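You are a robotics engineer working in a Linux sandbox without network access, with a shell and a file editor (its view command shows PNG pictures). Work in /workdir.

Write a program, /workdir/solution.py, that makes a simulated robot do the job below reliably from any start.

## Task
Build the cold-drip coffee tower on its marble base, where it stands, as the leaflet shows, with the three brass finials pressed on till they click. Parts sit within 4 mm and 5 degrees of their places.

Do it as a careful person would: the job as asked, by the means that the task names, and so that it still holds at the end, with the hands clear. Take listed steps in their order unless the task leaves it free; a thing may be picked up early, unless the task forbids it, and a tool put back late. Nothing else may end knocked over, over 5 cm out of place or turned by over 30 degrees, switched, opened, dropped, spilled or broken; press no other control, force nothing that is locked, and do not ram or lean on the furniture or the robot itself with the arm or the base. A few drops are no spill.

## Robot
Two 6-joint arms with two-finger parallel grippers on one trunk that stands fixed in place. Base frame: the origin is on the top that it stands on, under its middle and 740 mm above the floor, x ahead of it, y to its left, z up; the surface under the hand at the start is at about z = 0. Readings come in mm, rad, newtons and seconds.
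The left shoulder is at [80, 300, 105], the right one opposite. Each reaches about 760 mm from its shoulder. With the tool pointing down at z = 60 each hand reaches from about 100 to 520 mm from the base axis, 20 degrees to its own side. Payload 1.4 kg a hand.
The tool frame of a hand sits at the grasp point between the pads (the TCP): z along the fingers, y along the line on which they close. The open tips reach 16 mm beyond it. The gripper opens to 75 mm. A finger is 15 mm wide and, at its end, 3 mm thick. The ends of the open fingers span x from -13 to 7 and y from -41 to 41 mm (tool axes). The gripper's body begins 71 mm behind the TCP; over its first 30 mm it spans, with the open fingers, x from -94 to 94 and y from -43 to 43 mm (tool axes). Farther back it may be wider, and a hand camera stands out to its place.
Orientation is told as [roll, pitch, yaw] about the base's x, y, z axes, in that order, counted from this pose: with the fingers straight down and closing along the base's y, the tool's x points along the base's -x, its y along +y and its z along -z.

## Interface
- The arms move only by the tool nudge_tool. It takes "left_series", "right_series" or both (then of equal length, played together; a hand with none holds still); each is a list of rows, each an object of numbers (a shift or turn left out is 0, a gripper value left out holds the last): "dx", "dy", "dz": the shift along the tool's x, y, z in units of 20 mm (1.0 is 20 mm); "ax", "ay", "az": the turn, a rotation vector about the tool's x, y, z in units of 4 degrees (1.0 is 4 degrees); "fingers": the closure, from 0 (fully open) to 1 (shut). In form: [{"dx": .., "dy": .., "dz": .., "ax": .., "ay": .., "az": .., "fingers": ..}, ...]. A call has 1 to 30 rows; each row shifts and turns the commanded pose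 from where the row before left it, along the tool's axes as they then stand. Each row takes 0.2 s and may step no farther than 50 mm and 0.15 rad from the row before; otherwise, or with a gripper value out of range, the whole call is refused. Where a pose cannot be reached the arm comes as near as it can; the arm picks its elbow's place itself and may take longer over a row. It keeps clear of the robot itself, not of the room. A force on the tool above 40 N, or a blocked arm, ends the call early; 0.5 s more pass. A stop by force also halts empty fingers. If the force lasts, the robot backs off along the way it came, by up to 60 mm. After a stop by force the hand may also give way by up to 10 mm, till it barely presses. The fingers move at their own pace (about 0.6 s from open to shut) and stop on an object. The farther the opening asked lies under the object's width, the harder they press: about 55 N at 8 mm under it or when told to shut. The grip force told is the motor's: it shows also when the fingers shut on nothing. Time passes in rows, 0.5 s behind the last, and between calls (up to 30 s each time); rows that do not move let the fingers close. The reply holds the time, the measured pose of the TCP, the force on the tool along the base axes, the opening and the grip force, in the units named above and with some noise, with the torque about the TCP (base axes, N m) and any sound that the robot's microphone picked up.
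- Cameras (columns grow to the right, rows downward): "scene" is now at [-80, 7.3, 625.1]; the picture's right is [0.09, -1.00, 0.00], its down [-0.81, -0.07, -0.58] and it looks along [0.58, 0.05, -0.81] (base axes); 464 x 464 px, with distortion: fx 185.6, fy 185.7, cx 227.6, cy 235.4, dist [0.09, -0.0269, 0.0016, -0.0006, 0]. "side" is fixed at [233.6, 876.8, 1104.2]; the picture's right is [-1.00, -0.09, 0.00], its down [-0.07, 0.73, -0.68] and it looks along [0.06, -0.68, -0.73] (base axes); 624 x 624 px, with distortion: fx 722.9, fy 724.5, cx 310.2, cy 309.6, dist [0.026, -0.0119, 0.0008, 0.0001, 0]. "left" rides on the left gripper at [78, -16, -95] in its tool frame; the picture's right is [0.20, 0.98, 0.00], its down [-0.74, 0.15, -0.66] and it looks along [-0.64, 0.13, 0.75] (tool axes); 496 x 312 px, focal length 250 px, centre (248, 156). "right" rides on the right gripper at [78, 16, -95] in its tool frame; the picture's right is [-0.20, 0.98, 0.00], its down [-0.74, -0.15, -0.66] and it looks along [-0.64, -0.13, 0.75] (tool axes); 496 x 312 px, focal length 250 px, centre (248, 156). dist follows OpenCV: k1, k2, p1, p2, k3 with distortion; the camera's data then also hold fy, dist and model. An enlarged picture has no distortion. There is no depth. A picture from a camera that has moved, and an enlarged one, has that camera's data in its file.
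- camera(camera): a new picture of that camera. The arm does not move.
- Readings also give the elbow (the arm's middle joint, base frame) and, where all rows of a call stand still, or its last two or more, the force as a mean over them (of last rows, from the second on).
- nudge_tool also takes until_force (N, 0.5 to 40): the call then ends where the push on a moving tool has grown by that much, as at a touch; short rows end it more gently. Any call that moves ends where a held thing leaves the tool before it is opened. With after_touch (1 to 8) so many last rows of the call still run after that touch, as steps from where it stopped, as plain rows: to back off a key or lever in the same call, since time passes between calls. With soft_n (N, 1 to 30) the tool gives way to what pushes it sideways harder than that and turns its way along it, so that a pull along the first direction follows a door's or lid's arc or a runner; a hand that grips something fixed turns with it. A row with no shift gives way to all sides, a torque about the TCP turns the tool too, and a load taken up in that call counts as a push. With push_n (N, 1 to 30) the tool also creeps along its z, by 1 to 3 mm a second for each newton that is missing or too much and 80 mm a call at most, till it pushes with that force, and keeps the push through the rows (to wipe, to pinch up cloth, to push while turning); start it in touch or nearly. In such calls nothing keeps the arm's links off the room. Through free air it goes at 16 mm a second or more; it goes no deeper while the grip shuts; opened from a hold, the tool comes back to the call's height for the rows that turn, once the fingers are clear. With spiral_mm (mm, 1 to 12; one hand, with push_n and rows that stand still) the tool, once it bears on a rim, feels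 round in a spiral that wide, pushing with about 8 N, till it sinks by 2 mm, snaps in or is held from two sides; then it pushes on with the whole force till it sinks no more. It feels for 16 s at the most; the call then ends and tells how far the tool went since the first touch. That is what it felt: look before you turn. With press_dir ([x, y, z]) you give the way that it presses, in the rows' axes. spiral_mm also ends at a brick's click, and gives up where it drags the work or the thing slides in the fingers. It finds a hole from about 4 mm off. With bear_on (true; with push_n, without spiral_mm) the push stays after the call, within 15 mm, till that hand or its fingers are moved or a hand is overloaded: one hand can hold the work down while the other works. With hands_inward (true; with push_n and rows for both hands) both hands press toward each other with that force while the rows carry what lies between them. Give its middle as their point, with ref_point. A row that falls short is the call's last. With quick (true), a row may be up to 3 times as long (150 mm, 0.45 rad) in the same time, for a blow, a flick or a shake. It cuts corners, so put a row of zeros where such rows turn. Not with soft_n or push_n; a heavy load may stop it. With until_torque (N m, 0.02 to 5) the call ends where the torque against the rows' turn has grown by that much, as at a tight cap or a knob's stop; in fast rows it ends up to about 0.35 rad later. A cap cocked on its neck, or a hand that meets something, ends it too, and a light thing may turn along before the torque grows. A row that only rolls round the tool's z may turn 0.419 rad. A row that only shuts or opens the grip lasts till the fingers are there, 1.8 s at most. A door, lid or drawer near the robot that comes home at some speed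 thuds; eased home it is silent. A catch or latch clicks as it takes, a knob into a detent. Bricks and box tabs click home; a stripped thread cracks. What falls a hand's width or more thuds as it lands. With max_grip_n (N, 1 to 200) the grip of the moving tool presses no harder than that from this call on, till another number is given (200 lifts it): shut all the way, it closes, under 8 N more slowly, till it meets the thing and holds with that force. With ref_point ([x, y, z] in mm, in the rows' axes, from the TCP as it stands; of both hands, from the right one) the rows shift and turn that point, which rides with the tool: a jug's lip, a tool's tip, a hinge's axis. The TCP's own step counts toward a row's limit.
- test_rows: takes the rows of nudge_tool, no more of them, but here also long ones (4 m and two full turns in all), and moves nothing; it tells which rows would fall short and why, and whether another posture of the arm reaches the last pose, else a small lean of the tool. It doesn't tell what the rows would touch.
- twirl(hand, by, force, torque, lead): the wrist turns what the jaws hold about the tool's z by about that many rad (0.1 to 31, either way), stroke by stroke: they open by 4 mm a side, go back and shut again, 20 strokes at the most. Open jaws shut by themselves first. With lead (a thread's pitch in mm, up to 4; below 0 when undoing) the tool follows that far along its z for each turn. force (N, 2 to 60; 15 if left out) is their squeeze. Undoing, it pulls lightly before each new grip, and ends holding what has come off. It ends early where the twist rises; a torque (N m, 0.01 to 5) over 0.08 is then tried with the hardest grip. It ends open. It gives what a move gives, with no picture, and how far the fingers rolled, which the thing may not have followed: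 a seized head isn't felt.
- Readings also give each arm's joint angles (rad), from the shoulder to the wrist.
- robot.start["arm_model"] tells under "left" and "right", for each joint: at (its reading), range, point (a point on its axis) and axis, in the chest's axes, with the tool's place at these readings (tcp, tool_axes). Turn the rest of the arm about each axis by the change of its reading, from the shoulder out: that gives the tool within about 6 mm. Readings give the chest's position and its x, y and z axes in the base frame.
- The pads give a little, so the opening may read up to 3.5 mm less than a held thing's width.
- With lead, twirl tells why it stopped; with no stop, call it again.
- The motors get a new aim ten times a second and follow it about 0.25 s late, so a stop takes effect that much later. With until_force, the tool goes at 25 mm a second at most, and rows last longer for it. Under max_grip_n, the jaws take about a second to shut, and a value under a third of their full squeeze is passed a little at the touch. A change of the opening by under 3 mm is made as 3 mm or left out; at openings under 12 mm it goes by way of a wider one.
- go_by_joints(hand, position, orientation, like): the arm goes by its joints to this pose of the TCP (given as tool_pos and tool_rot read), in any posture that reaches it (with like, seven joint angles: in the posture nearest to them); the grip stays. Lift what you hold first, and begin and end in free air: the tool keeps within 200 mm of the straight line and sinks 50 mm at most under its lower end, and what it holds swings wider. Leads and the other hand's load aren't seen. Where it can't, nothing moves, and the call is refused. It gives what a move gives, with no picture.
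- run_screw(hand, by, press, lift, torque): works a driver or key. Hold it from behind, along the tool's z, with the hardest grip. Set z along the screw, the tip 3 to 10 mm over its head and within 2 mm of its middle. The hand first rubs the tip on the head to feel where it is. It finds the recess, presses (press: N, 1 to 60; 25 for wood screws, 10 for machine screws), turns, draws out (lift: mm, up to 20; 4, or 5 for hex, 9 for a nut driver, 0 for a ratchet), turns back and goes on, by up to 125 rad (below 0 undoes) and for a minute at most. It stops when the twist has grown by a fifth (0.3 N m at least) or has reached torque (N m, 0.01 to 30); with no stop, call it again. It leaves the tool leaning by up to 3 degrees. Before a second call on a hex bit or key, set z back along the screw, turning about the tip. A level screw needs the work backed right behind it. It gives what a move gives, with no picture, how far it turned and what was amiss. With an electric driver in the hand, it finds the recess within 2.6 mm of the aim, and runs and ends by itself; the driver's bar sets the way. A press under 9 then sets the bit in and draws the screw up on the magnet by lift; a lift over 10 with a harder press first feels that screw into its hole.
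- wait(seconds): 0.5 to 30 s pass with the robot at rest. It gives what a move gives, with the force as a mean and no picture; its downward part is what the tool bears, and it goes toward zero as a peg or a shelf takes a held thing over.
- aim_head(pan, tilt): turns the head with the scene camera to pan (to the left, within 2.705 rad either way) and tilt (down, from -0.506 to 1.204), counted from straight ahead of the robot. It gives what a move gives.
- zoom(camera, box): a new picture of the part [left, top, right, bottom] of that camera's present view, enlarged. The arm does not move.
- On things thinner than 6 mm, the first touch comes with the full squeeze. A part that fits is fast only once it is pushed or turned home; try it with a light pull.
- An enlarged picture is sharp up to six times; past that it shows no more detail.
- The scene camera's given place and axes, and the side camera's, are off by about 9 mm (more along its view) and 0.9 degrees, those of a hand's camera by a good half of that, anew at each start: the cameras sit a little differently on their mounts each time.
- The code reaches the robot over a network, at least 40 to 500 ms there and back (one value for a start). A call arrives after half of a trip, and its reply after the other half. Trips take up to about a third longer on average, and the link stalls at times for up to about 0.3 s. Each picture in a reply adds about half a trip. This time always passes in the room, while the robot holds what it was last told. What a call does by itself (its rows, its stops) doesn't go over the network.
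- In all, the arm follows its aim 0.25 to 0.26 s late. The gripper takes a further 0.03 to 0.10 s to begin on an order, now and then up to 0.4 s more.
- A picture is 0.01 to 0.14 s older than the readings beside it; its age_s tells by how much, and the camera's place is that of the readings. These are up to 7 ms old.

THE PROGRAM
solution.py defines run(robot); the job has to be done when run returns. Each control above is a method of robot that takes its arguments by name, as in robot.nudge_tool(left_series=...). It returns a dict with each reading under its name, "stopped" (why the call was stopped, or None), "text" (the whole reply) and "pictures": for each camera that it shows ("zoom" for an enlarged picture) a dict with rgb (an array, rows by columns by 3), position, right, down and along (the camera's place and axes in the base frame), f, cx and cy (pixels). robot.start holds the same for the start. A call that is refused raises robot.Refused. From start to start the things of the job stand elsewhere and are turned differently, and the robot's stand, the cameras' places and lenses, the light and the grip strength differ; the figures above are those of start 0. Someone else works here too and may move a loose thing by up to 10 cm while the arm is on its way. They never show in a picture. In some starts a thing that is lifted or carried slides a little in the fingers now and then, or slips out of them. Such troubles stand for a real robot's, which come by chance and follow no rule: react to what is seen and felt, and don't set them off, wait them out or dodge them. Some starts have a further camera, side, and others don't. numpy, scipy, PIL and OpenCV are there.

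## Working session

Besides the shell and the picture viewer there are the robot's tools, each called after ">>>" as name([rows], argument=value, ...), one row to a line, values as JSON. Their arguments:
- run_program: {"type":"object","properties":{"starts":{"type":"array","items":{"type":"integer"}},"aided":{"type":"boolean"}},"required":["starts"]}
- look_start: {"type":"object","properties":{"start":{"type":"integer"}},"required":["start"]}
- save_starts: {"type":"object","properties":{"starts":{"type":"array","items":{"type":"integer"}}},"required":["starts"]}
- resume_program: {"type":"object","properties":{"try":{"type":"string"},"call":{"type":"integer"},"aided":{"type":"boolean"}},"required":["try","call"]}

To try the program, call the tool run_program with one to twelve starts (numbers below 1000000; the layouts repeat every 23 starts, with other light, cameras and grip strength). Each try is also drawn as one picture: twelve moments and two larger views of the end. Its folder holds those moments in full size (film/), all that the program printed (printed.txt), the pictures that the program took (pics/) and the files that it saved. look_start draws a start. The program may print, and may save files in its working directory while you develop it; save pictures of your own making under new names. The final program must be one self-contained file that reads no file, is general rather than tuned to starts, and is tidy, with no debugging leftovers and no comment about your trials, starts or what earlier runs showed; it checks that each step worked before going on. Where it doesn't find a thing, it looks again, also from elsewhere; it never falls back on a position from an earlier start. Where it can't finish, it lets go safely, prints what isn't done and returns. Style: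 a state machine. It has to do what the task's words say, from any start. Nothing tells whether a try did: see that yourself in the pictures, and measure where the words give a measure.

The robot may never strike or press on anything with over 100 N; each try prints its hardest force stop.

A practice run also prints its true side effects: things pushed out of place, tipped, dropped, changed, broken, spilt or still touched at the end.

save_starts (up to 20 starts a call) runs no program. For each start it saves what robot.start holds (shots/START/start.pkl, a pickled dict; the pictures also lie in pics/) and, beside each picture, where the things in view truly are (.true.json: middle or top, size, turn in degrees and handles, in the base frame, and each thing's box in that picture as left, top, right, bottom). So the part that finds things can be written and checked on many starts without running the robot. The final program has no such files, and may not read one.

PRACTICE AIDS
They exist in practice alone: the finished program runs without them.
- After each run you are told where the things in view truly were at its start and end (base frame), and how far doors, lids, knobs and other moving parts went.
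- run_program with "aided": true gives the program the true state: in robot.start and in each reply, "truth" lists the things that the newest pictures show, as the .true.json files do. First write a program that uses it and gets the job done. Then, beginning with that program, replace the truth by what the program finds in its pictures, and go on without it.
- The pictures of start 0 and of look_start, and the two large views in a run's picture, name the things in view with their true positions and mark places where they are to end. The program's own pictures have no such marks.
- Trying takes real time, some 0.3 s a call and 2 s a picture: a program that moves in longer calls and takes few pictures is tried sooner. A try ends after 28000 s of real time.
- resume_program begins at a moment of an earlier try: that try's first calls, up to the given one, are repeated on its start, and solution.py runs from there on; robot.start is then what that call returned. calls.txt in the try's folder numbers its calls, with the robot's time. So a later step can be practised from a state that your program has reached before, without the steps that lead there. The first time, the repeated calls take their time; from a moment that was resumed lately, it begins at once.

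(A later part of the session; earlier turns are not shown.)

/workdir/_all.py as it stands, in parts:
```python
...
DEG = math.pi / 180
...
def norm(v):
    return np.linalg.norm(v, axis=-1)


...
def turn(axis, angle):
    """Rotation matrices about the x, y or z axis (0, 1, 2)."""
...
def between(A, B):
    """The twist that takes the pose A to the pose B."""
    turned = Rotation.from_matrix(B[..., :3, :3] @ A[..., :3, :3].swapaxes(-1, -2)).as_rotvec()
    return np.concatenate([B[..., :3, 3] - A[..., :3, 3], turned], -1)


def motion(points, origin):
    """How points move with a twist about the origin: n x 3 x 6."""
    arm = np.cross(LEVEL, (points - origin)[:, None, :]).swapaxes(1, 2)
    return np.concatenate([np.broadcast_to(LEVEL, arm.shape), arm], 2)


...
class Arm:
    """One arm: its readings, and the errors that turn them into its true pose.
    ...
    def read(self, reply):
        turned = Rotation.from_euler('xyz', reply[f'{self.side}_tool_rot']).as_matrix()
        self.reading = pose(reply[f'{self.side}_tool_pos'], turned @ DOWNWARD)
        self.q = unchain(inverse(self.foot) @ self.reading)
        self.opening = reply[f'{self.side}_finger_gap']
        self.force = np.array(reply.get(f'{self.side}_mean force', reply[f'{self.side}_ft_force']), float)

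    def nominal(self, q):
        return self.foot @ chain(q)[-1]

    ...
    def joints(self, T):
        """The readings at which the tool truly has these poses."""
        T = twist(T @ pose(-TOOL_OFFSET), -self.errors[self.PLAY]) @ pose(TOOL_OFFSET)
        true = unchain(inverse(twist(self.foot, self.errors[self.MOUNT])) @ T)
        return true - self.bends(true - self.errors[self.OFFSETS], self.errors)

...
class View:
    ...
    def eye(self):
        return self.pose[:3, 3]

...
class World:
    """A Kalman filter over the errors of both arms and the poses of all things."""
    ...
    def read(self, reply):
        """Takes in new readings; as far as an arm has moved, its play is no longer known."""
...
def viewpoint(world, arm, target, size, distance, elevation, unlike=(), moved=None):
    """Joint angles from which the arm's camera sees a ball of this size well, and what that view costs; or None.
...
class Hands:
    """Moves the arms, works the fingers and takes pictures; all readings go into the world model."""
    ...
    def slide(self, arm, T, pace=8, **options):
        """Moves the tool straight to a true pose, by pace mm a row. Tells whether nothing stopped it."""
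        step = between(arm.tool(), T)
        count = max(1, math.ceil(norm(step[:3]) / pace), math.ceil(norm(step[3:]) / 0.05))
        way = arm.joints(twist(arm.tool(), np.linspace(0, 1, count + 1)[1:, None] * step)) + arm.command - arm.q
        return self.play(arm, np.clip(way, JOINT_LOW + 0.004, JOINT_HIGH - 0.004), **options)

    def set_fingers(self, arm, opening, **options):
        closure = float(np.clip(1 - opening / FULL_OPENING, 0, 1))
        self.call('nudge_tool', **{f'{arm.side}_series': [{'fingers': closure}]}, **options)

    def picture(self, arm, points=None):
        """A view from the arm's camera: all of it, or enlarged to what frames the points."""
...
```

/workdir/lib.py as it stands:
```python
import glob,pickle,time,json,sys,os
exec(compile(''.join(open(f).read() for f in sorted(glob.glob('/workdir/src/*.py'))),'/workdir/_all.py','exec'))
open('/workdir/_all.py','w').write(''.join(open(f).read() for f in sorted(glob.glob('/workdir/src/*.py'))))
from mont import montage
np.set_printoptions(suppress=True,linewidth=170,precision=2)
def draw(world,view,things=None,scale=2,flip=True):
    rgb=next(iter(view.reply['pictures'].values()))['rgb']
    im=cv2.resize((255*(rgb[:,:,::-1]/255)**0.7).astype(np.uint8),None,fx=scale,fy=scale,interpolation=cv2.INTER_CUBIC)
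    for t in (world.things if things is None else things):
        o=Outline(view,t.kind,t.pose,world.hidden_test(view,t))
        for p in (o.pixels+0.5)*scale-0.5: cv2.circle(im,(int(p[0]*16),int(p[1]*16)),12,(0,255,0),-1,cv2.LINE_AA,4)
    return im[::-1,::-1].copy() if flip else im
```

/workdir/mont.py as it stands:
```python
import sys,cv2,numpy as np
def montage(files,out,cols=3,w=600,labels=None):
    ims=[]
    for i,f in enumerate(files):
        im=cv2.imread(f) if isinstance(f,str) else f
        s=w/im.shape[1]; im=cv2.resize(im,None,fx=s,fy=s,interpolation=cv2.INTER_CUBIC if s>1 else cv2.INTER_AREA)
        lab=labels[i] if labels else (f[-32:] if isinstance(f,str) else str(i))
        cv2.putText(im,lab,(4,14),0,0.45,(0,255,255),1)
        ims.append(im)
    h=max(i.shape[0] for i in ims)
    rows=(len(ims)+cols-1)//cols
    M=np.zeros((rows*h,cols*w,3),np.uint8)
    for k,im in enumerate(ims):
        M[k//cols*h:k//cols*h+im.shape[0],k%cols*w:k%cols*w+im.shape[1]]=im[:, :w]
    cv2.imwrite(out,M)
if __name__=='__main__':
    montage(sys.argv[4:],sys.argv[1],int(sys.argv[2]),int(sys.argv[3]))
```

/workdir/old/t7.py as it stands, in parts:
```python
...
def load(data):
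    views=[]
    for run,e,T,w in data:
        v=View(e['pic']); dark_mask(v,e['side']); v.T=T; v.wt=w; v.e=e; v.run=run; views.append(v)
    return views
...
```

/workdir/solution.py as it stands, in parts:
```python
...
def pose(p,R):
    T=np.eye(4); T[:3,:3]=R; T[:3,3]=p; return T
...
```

View /workdir/v/a.png

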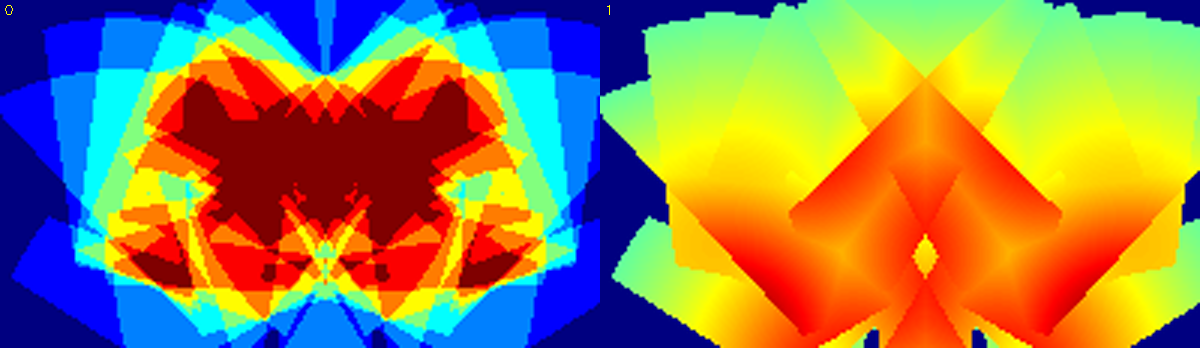

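```bash
cd /workdir && df -h . | tail -1 && cat > x1.py <<'E'
import pickle
def run(robot):
    w=World(robot.start); h=Hands(robot,w); log=[]
    def rest(arm): return arm.joints(arm.foot@pose((300,0,260),turn(1,-35*DEG)@DOWNWARD))
    for a in w.arms:
        h.set_fingers(a,30); h.slide(a,a.foot@pose((325,0,235),turn(1,-33*DEG)@DOWNWARD),pace=14); h.set_fingers(a,75)
    for a in w.arms:
        sg=1 if a.side=='left' else -1; eyes={}
        for spot,d,el in [((420,20*sg),330,55),((420,20*sg),330,55),((420,20*sg),330,40),((230,-100*sg),330,55),((230,120*sg),330,55),((330,280*sg),330,55),((540,170*sg),300,45),((540,350*sg),300,45),((540,350*sg),300,45)]:
            r=viewpoint(w,a,np.r_[spot,20.],100,d,el*DEG,eyes.get(spot,[]))
            try: h.go(a,r[0])
            except Setback as e: print('SETBACK',e,spot)
            eyes.setdefault(spot,[]).append(a.camera.pose[:3,3])
            v=h.picture(a); log.append((a.side,spot,v.reply))
            d=between(a.nominal(r[0]),a.reading)
            if norm(d[:3])>5: print(a.side,spot,d[:3].round(1),(d[3:]/DEG).round(1))
        h.go(a,rest(a))
    pickle.dump(({k:v for k,v in robot.start.items() if k!='pictures'},log),open('log.pkl','wb'))
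    print(v.reply['time'])
E
cat src/*.py x1.py > solution.py
```

```text
/dev/vda        252G  2.0G   80G   3% /
```

>>> run_program(starts=[4])

```text
start 4: the program crashed; ended at 16 s after 8 calls; force stops 0; side effects: none; picture: runs/009_start4/film.png
truly, at the start (base frame, mm): long post middle [258.0, 242.0, 79.0], turned -90.0 degrees; short post middle [258.0, -42.0, 71.0], turned -90.0 degrees; long post middle [324.0, 234.0, 79.0], turned -89.0 degrees; short post middle [312.0, -42.0, 71.0], turned -90.0 degrees; long post middle [366.0, 242.0, 79.0], turned -90.0 degrees; short post middle [366.0, -42.0, 71.0], turned -90.0 degrees; round shelf middle [310.0, 372.0, 25.0], turned -90.0 degrees; round shelf middle [310.0, -172.0, 25.0], turned -90.0 degrees; carafe middle [458.0, 260.0, 54.0], turned -90.0 degrees; brew cup middle [458.0, 355.0, 59.0], turned -90.0 degrees; water tank middle [458.0, -60.0, 68.0], turned -90.0 degrees; filter disc middle [480.0, 457.0, 32.0], turned -29.0 degrees; drip screen middle [458.0, -238.0, 19.0], turned -90.0 degrees; tank lid middle [480.0, -143.0, 25.0], turned 24.0 degrees; brass finial middle [206.0, 270.0, 11.0], turned 10.0 degrees; brass finial middle [183.0, 115.0, 11.0], turned -55.0 degrees
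truly, at the end (base frame, mm): long post middle [258.0, 242.0, 79.0], turned -90.0 degrees; short post middle [258.0, -42.0, 71.0], turned -90.0 degrees; long post middle [324.0, 234.0, 79.0], turned -89.0 degrees; short post middle [312.0, -42.0, 71.0], turned -90.0 degrees; long post middle [366.0, 242.0, 79.0], turned -90.0 degrees; short post middle [366.0, -42.0, 71.0], turned -90.0 degrees; round shelf middle [310.0, 372.0, 25.0], turned -90.0 degrees; round shelf middle [310.0, -172.0, 25.0], turned -90.0 degrees; carafe middle [458.0, 260.0, 54.0], turned -90.0 degrees; brew cup middle [458.0, 355.0, 59.0], turned -90.0 degrees; water tank middle [458.0, -60.0, 68.0], turned -90.0 degrees; filter disc middle [480.0, 457.0, 32.0], turned -29.0 degrees; drip screen middle [458.0, -238.0, 19.0], turned -90.0 degrees; tank lid middle [480.0, -143.0, 25.0], turned 24.0 degrees; brass finial middle [206.0, 270.0, 11.0], turned 10.0 degrees; brass finial middle [183.0, 115.0, 11.0], turned -55.0 degrees
Traceback (most recent call last):
  File "solution.py", line 1059, in run
    v=h.picture(a); log.append((a.side,spot,v.reply))
  File "solution.py", line 1034, in picture
    return View(arm, self.call('camera', camera=arm.side))
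                     ~~~~~~~~~^^^^^^^^^^^^^^^^^^^^^^^^^^^
  File "solution.py", line 971, in call
    self.world.read(reply)
    ~~~~~~~~~~~~~~~^^^^^^^
  File "solution.py", line 714, in read
    arm.read(reply)
    ~~~~~~~~^^^^^^^
  File "solution.py", line 416, in read
    turned = Rotation.from_euler('xyz', reply[f'{self.side}_tool_rot']).as_matrix()
                                        ~~~~~^^^^^^^^^^^^^^^^^^^^^^^^^
KeyError: 'left_tool_rot'
```

>>> run_program(starts=[4])

```text
start 4: the program ran to its end; ended at 144 s after 66 calls; force stops 0; side effects: none; picture: runs/010_start4/film.png
truly, at the start (base frame, mm): long post middle [258.0, 242.0, 79.0], turned -90.0 degrees; short post middle [258.0, -42.0, 71.0], turned -90.0 degrees; long post middle [324.0, 234.0, 79.0], turned -89.0 degrees; short post middle [312.0, -42.0, 71.0], turned -90.0 degrees; long post middle [366.0, 242.0, 79.0], turned -90.0 degrees; short post middle [366.0, -42.0, 71.0], turned -90.0 degrees; round shelf middle [310.0, 372.0, 25.0], turned -90.0 degrees; round shelf middle [310.0, -172.0, 25.0], turned -90.0 degrees; carafe middle [458.0, 260.0, 54.0], turned -90.0 degrees; brew cup middle [458.0, 355.0, 59.0], turned -90.0 degrees; water tank middle [458.0, -60.0, 68.0], turned -90.0 degrees; filter disc middle [480.0, 457.0, 32.0], turned -29.0 degrees; drip screen middle [458.0, -238.0, 19.0], turned -90.0 degrees; tank lid middle [480.0, -143.0, 25.0], turned 24.0 degrees; brass finial middle [206.0, 270.0, 11.0], turned 10.0 degrees; brass finial middle [183.0, 115.0, 11.0], turned -55.0 degrees
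truly, at the end (base frame, mm): long post middle [258.0, 242.0, 79.0], turned -90.0 degrees; short post middle [258.0, -42.0, 71.0], turned -90.0 degrees; long post middle [324.0, 234.0, 79.0], turned -89.0 degrees; short post middle [312.0, -42.0, 71.0], turned -90.0 degrees; long post middle [366.0, 242.0, 79.0], turned -90.0 degrees; short post middle [366.0, -42.0, 71.0], turned -90.0 degrees; round shelf middle [310.0, 372.0, 25.0], turned -90.0 degrees; round shelf middle [310.0, -172.0, 25.0], turned -90.0 degrees; carafe middle [458.0, 260.0, 54.0], turned -90.0 degrees; brew cup middle [458.0, 355.0, 59.0], turned -90.0 degrees; water tank middle [458.0, -60.0, 68.0], turned -90.0 degrees; filter disc middle [480.0, 457.0, 32.0], turned -29.0 degrees; drip screen middle [458.0, -238.0, 19.0], turned -90.0 degrees; tank lid middle [480.0, -143.0, 25.0], turned 24.0 degrees; brass finial middle [206.0, 270.0, 11.0], turned 10.0 degrees; brass finial middle [183.0, 115.0, 11.0], turned -55.0 degrees
140.2
```

```bash
cd /workdir && cat > t3.py <<'E'
from lib import *
st,L=pickle.load(open(sys.argv[1]+'/log.pkl','rb'))
montage([(255*(p['rgb'][::-1,::-1,::-1]/255)**0.7).astype(np.uint8) for _,_,_,p in L],'v/a.png',4,496,[f'{i} {s} {t}' for i,(s,t,_,_) in enumerate(L)])
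for s,t,r,p in L[:9]:
    a=Arm(s); a.read(r); C=a.reading@a.camera_mount; print(np.array(p['position'])-C[:3,3],end=' ')
print(L[0][2]['text'])
E
python3 t3.py runs/010_start4
```

```text
[-0.13 -1.61 -0.47] [ 0.46 -0.58 -0.9 ] [ 0.1  -1.18 -0.75] [ 0.21 -0.57 -0.81] [-0.03 -0.85 -0.35] [-0.24 -0.43 -0.65] [-0.08 -0.68 -0.75] [-0.42 -0.56 -0.86] [ 0.26 -1.25 -0.38] time: 16.7
left_tool_pos: [289.0, 139.0, 274.0]
left_tool_rot: [-0.702, 0.211, 0.635]
left_ft_force: [0.4, 0.3, 0.0]
left_mean force: [0.21, 0.33, 0.45]
left_ft_torque: [0.0, -0.01, -0.02]
left_finger_gap: 75.0
left_gripper_force: 0.0
left_joint angles: [0.148, -0.234, 0.0, 1.662, 1.283, 0.965, 0.998]
left_elbow: [19.0, 306.0, 362.0]
right_tool_pos: [389.5, -299.5, 234.0]
right_tool_rot: [0.004, -0.574, -0.004]
right_ft_force: [0.5, 0.8, 0.8]
right_mean force: [0.33, 0.18, 0.64]
right_ft_torque: [0.03, -0.01, -0.03]
right_finger_gap: 75.0
right_gripper_force: 0.0
right_joint angles: [0.0, -0.072, 0.0, 1.511, 1.127, 1.569, 0.002]
right_elbow: [61.0, -300.1, 368.0]
chest position: [0.1, -0.1, 104.9]
chest axes: [[1.0, 0.0, 0.0], [0.0, 1.0, 0.0], [0.0, 0.0, 1.0]]
```

View /workdir/v/a.png

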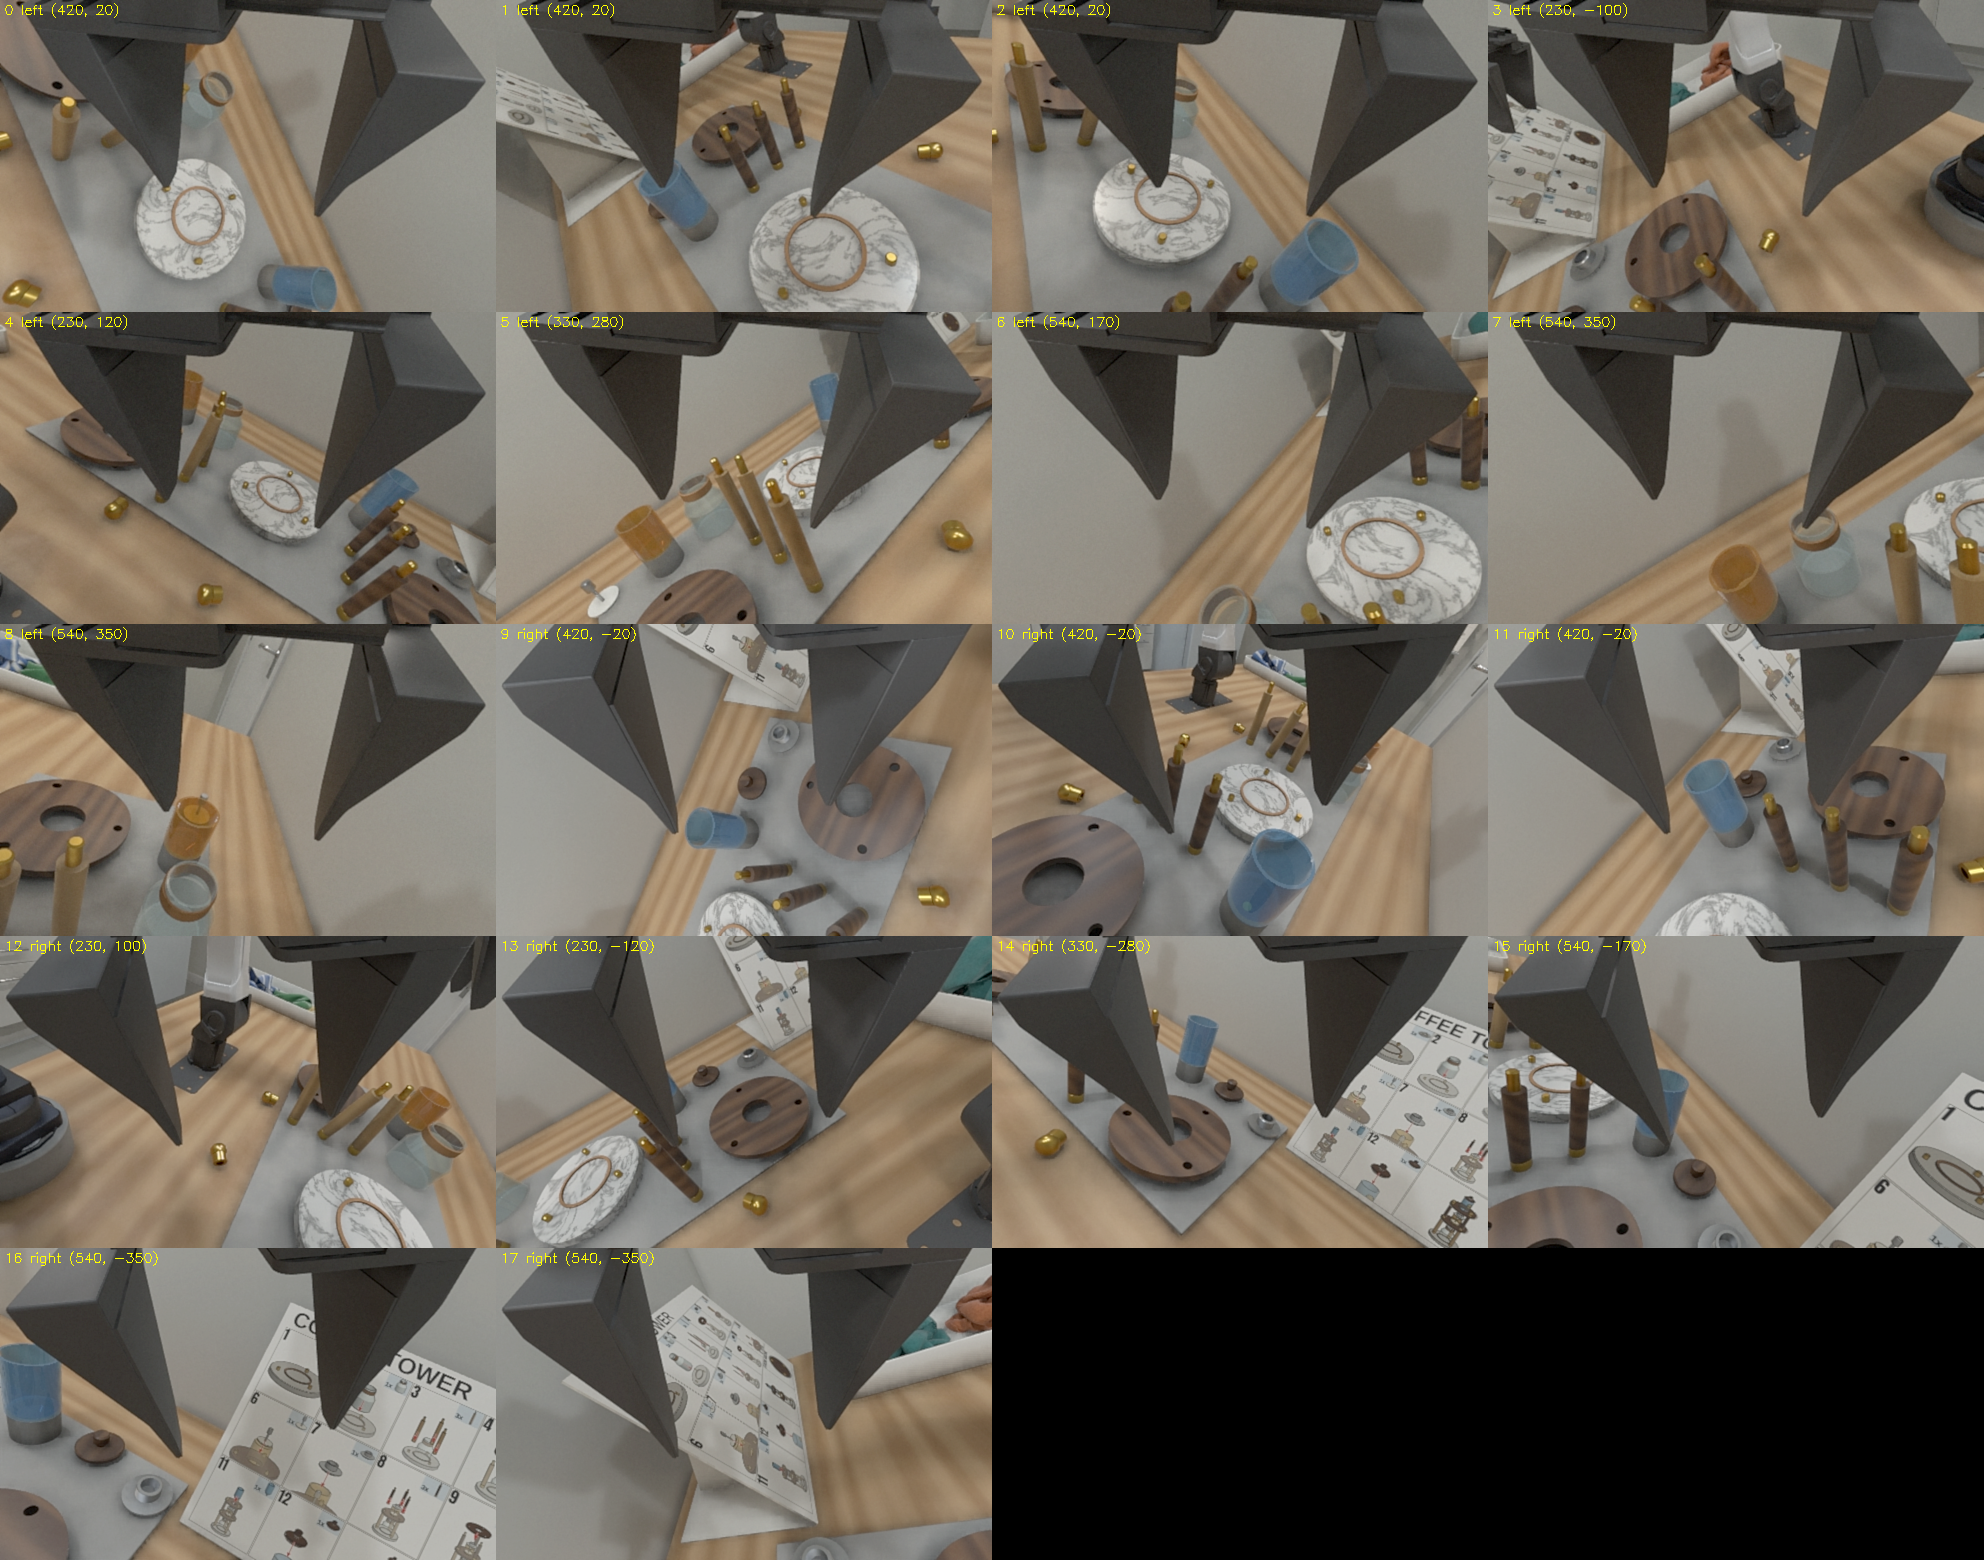

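```bash
cd /workdir && python3 - <<'E'
from lib import *
st,L=pickle.load(open('runs/010_start4/log.pkl','rb'))
print(st['left_tool_pos'],st['right_tool_pos'])
for s,t,r,p in L:
    a=Arm(s); a.read(r); C=a.reading@a.camera_mount; j=np.array(r[s+'_joint angles']); sg=1 if s=='left' else -1
    q=np.array([-sg*j[0],j[1],j[3],j[4],-sg*(j[5]-np.pi/2),-sg*j[6]])
    Cp=pose(p['position'],Rotation.from_matrix(np.array([p['right'],p['down'],p['along']]).T).as_matrix())
    print(r['left_tool_pos'],r['right_tool_pos'],np.array(p['position'])-C[:3,3],between(C,Cp)[3:]/DEG,a.nominal(q)[:3,3]-a.reading[:3,3])
print({k:v for k,v in p.items() if k!='rgb'})
E
head -12 runs/010_start4/calls.txt | cut -c1-200; ls -la --time-style=full-iso runs/010_start4 | head
```

```text
[394.1, 296.7, 129.6] [396.6, -296.3, 124.9]
[289.0, 139.0, 274.0] [389.5, -299.5, 234.0] [-0.13 -1.61 -0.47] [ 0.08 -0.06  0.03] [ 0.06  0.38 -0.23]
[431.1, 119.1, 211.4] [389.4, -299.6, 233.9] [ 0.46 -0.58 -0.9 ] [ 0.05 -0.05 -0.03] [ 0.34 -0.02  0.34]
[331.3, -12.5, 212.0] [389.3, -299.7, 233.8] [ 0.1  -1.18 -0.75] [ 0.04 -0.08 -0.03] [ 0.17  0.29 -0.5 ]
[216.8, -3.3, 210.8] [389.2, -299.8, 233.8] [ 0.21 -0.57 -0.81] [ 0.06 -0.06 -0.04] [ 0.    0.05 -0.25]
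[136.1, 134.7, 211.2] [389.2, -299.8, 233.7] [-0.03 -0.85 -0.35] [ 0.06 -0.04 -0.07] [0.01 0.08 0.23]
[204.1, 294.4, 190.3] [389.1, -299.8, 233.7] [-0.24 -0.43 -0.65] [ 0.07  0.02 -0.03] [ 0.08 -0.13  0.11]
[384.3, 241.3, 231.0] [389.1, -299.9, 233.7] [-0.08 -0.68 -0.75] [ 0.08 -0.04 -0.02] [ 0.27  0.22 -0.09]
[373.4, 331.2, 231.6] [389.1, -299.9, 233.7] [-0.42 -0.56 -0.86] [ 0.05 -0.02 -0.02] [-0.02  0.18 -0.03]
[443.3, 211.7, 231.4] [389.1, -299.7, 233.7] [ 0.26 -1.25 -0.38] [ 0.06 -0.09 -0.05] [-0.04  0.08  0.07]
[365.0, 299.4, 257.6] [289.6, -137.8, 273.9] [ 0.73 -0.32  0.03] [ 0.04 -0.08 -0.04] [ 0.22 -0.27 -0.57]
[365.0, 299.5, 257.7] [432.2, -119.0, 210.4] [ 0.07 -0.3   0.2 ] [ 0.07 -0.1  -0.07] [ 0.27  0.01 -0.45]
[364.9, 299.6, 257.9] [331.7, 13.5, 211.7] [ 0.68 -0.06  0.11] [-0.02  0.    0.02] [ 0.25 -0.02 -0.14]
[365.0, 299.7, 258.0] [217.6, 5.2, 210.1] [ 0.28 -0.37  0.15] [0.11 0.02 0.01] [ 0.27 -0.18  0.34]
[365.0, 299.8, 258.0] [138.8, -133.4, 211.9] [ 0.73 -0.16  0.58] [ 0.09 -0.05 -0.07] [ 0.02 -0.28 -0.05]
[365.0, 299.8, 258.1] [206.3, -293.8, 189.7] [ 0.28 -0.06  0.18] [-0.02 -0.07  0.04] [-0.35 -0.04 -0.11]
[365.0, 299.8, 258.1] [385.3, -239.5, 231.0] [ 0.28 -0.24 -0.05] [ 0.07 -0.09  0.02] [-0.24 -0.02 -0.41]
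[364.8, 300.0, 257.9] [373.9, -332.4, 231.9] [0.35 0.16 0.46] [ 0.03 -0.04  0.02] [-0.21 -0.06 -0.26]
[364.8, 300.0, 257.9] [444.4, -212.7, 231.1] [ 0.72 -0.4   0.1 ] [-0.01 -0.07 -0.02] [ 0.27 -0.07 -0.28]
{'position': array([ 407. , -113.9,  295. ]), 'right': array([0.93, 0.13, 0.36]), 'down': array([-0.23, -0.57,  0.79]), 'along': array([ 0.3 , -0.81, -0.5 ]), 'f': 250.3, 'cx': 248.0, 'cy': 156.0, 'age_s': 0.105}
1 1.3 s nudge_tool
2 4.7 s nudge_tool
3 6.0 s nudge_tool
4 7.4 s nudge_tool
5 10.5 s nudge_tool
6 11.7 s nudge_tool
7 15.4 s nudge_tool
8 16.7 s wait
9 16.9 s camera
10 23.9 s nudge_tool
11 25.9 s nudge_tool
12 27.1 s wait
total 9244
drwxr-xr-x  4 agent agent    4096 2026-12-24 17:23:48.611957917 +0000 .
drwxr-xr-x 12 agent agent    4096 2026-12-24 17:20:20.567967260 +0000 ..
-rw-r--r--  1 agent agent    1216 1970-01-01 00:00:00.000000000 +0000 calls.txt
drwxr-xr-x  2 agent agent    4096 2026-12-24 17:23:48.599957917 +0000 film
-rw-r--r--  1 agent agent  986470 1970-01-01 00:00:00.000000000 +0000 film.png
-rw-r--r--  1 agent agent 8400199 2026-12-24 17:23:33.751958584 +0000 log.pkl
drwxr-xr-x  2 agent agent    4096 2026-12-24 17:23:30.425436112 +0000 pics
-rw-r--r--  1 agent agent       6 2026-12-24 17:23:33.751958584 +0000 printed.txt
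-rw-r--r--  1 agent agent   52553 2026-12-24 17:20:20.575902861 +0000 solution.py
```

```bash
cd /workdir && python3 - <<'E'
from lib import *
st,L=pickle.load(open('runs/010_start4/log.pkl','rb'))
for side in('left','right'):
    A=[];b=[]
    for s,t,r,p in L:
        if s!=side: continue
        a=Arm(s); a.read(r); C=a.reading@a.camera_mount
        A.append(np.c_[np.eye(3),a.reading[:3,:3],motion(C[None,:3,3],np.zeros(3))[0][:,3:]/500]); b.append(np.array(p['position'])-C[:3,3])
    A=np.vstack(A); b=np.concatenate(b)
    for n in (3,6,9): x=np.linalg.lstsq(A[:,:n],b,rcond=None)[0]; print(x,np.std(b-A[:,:n]@x))
E
python3 - <<'E'
s=open('/workdir/x1.py').read()
s=s.replace("print(v.readings['time'])","print(v.readings['time'])")
open('/workdir/x1.py','w').write(s)
E
```

```text
[ 0.01 -0.86 -0.66] 0.2867458437251022
[ 0.04 -0.81 -0.22  0.41 -0.18  0.41] 0.15238415969210006
[-0.11 -0.74 -0.14  0.41 -0.19  0.4   0.06  0.22 -0.07] 0.14795103338330404
[ 0.46 -0.19  0.19] 0.20323967354941888
[ 0.49 -0.27  0.01 -0.15  0.21 -0.19] 0.13995434170664692
[ 0.36 -0.39  0.02 -0.16  0.2  -0.24 -0.28  0.29 -0.07] 0.12491832597663577
```

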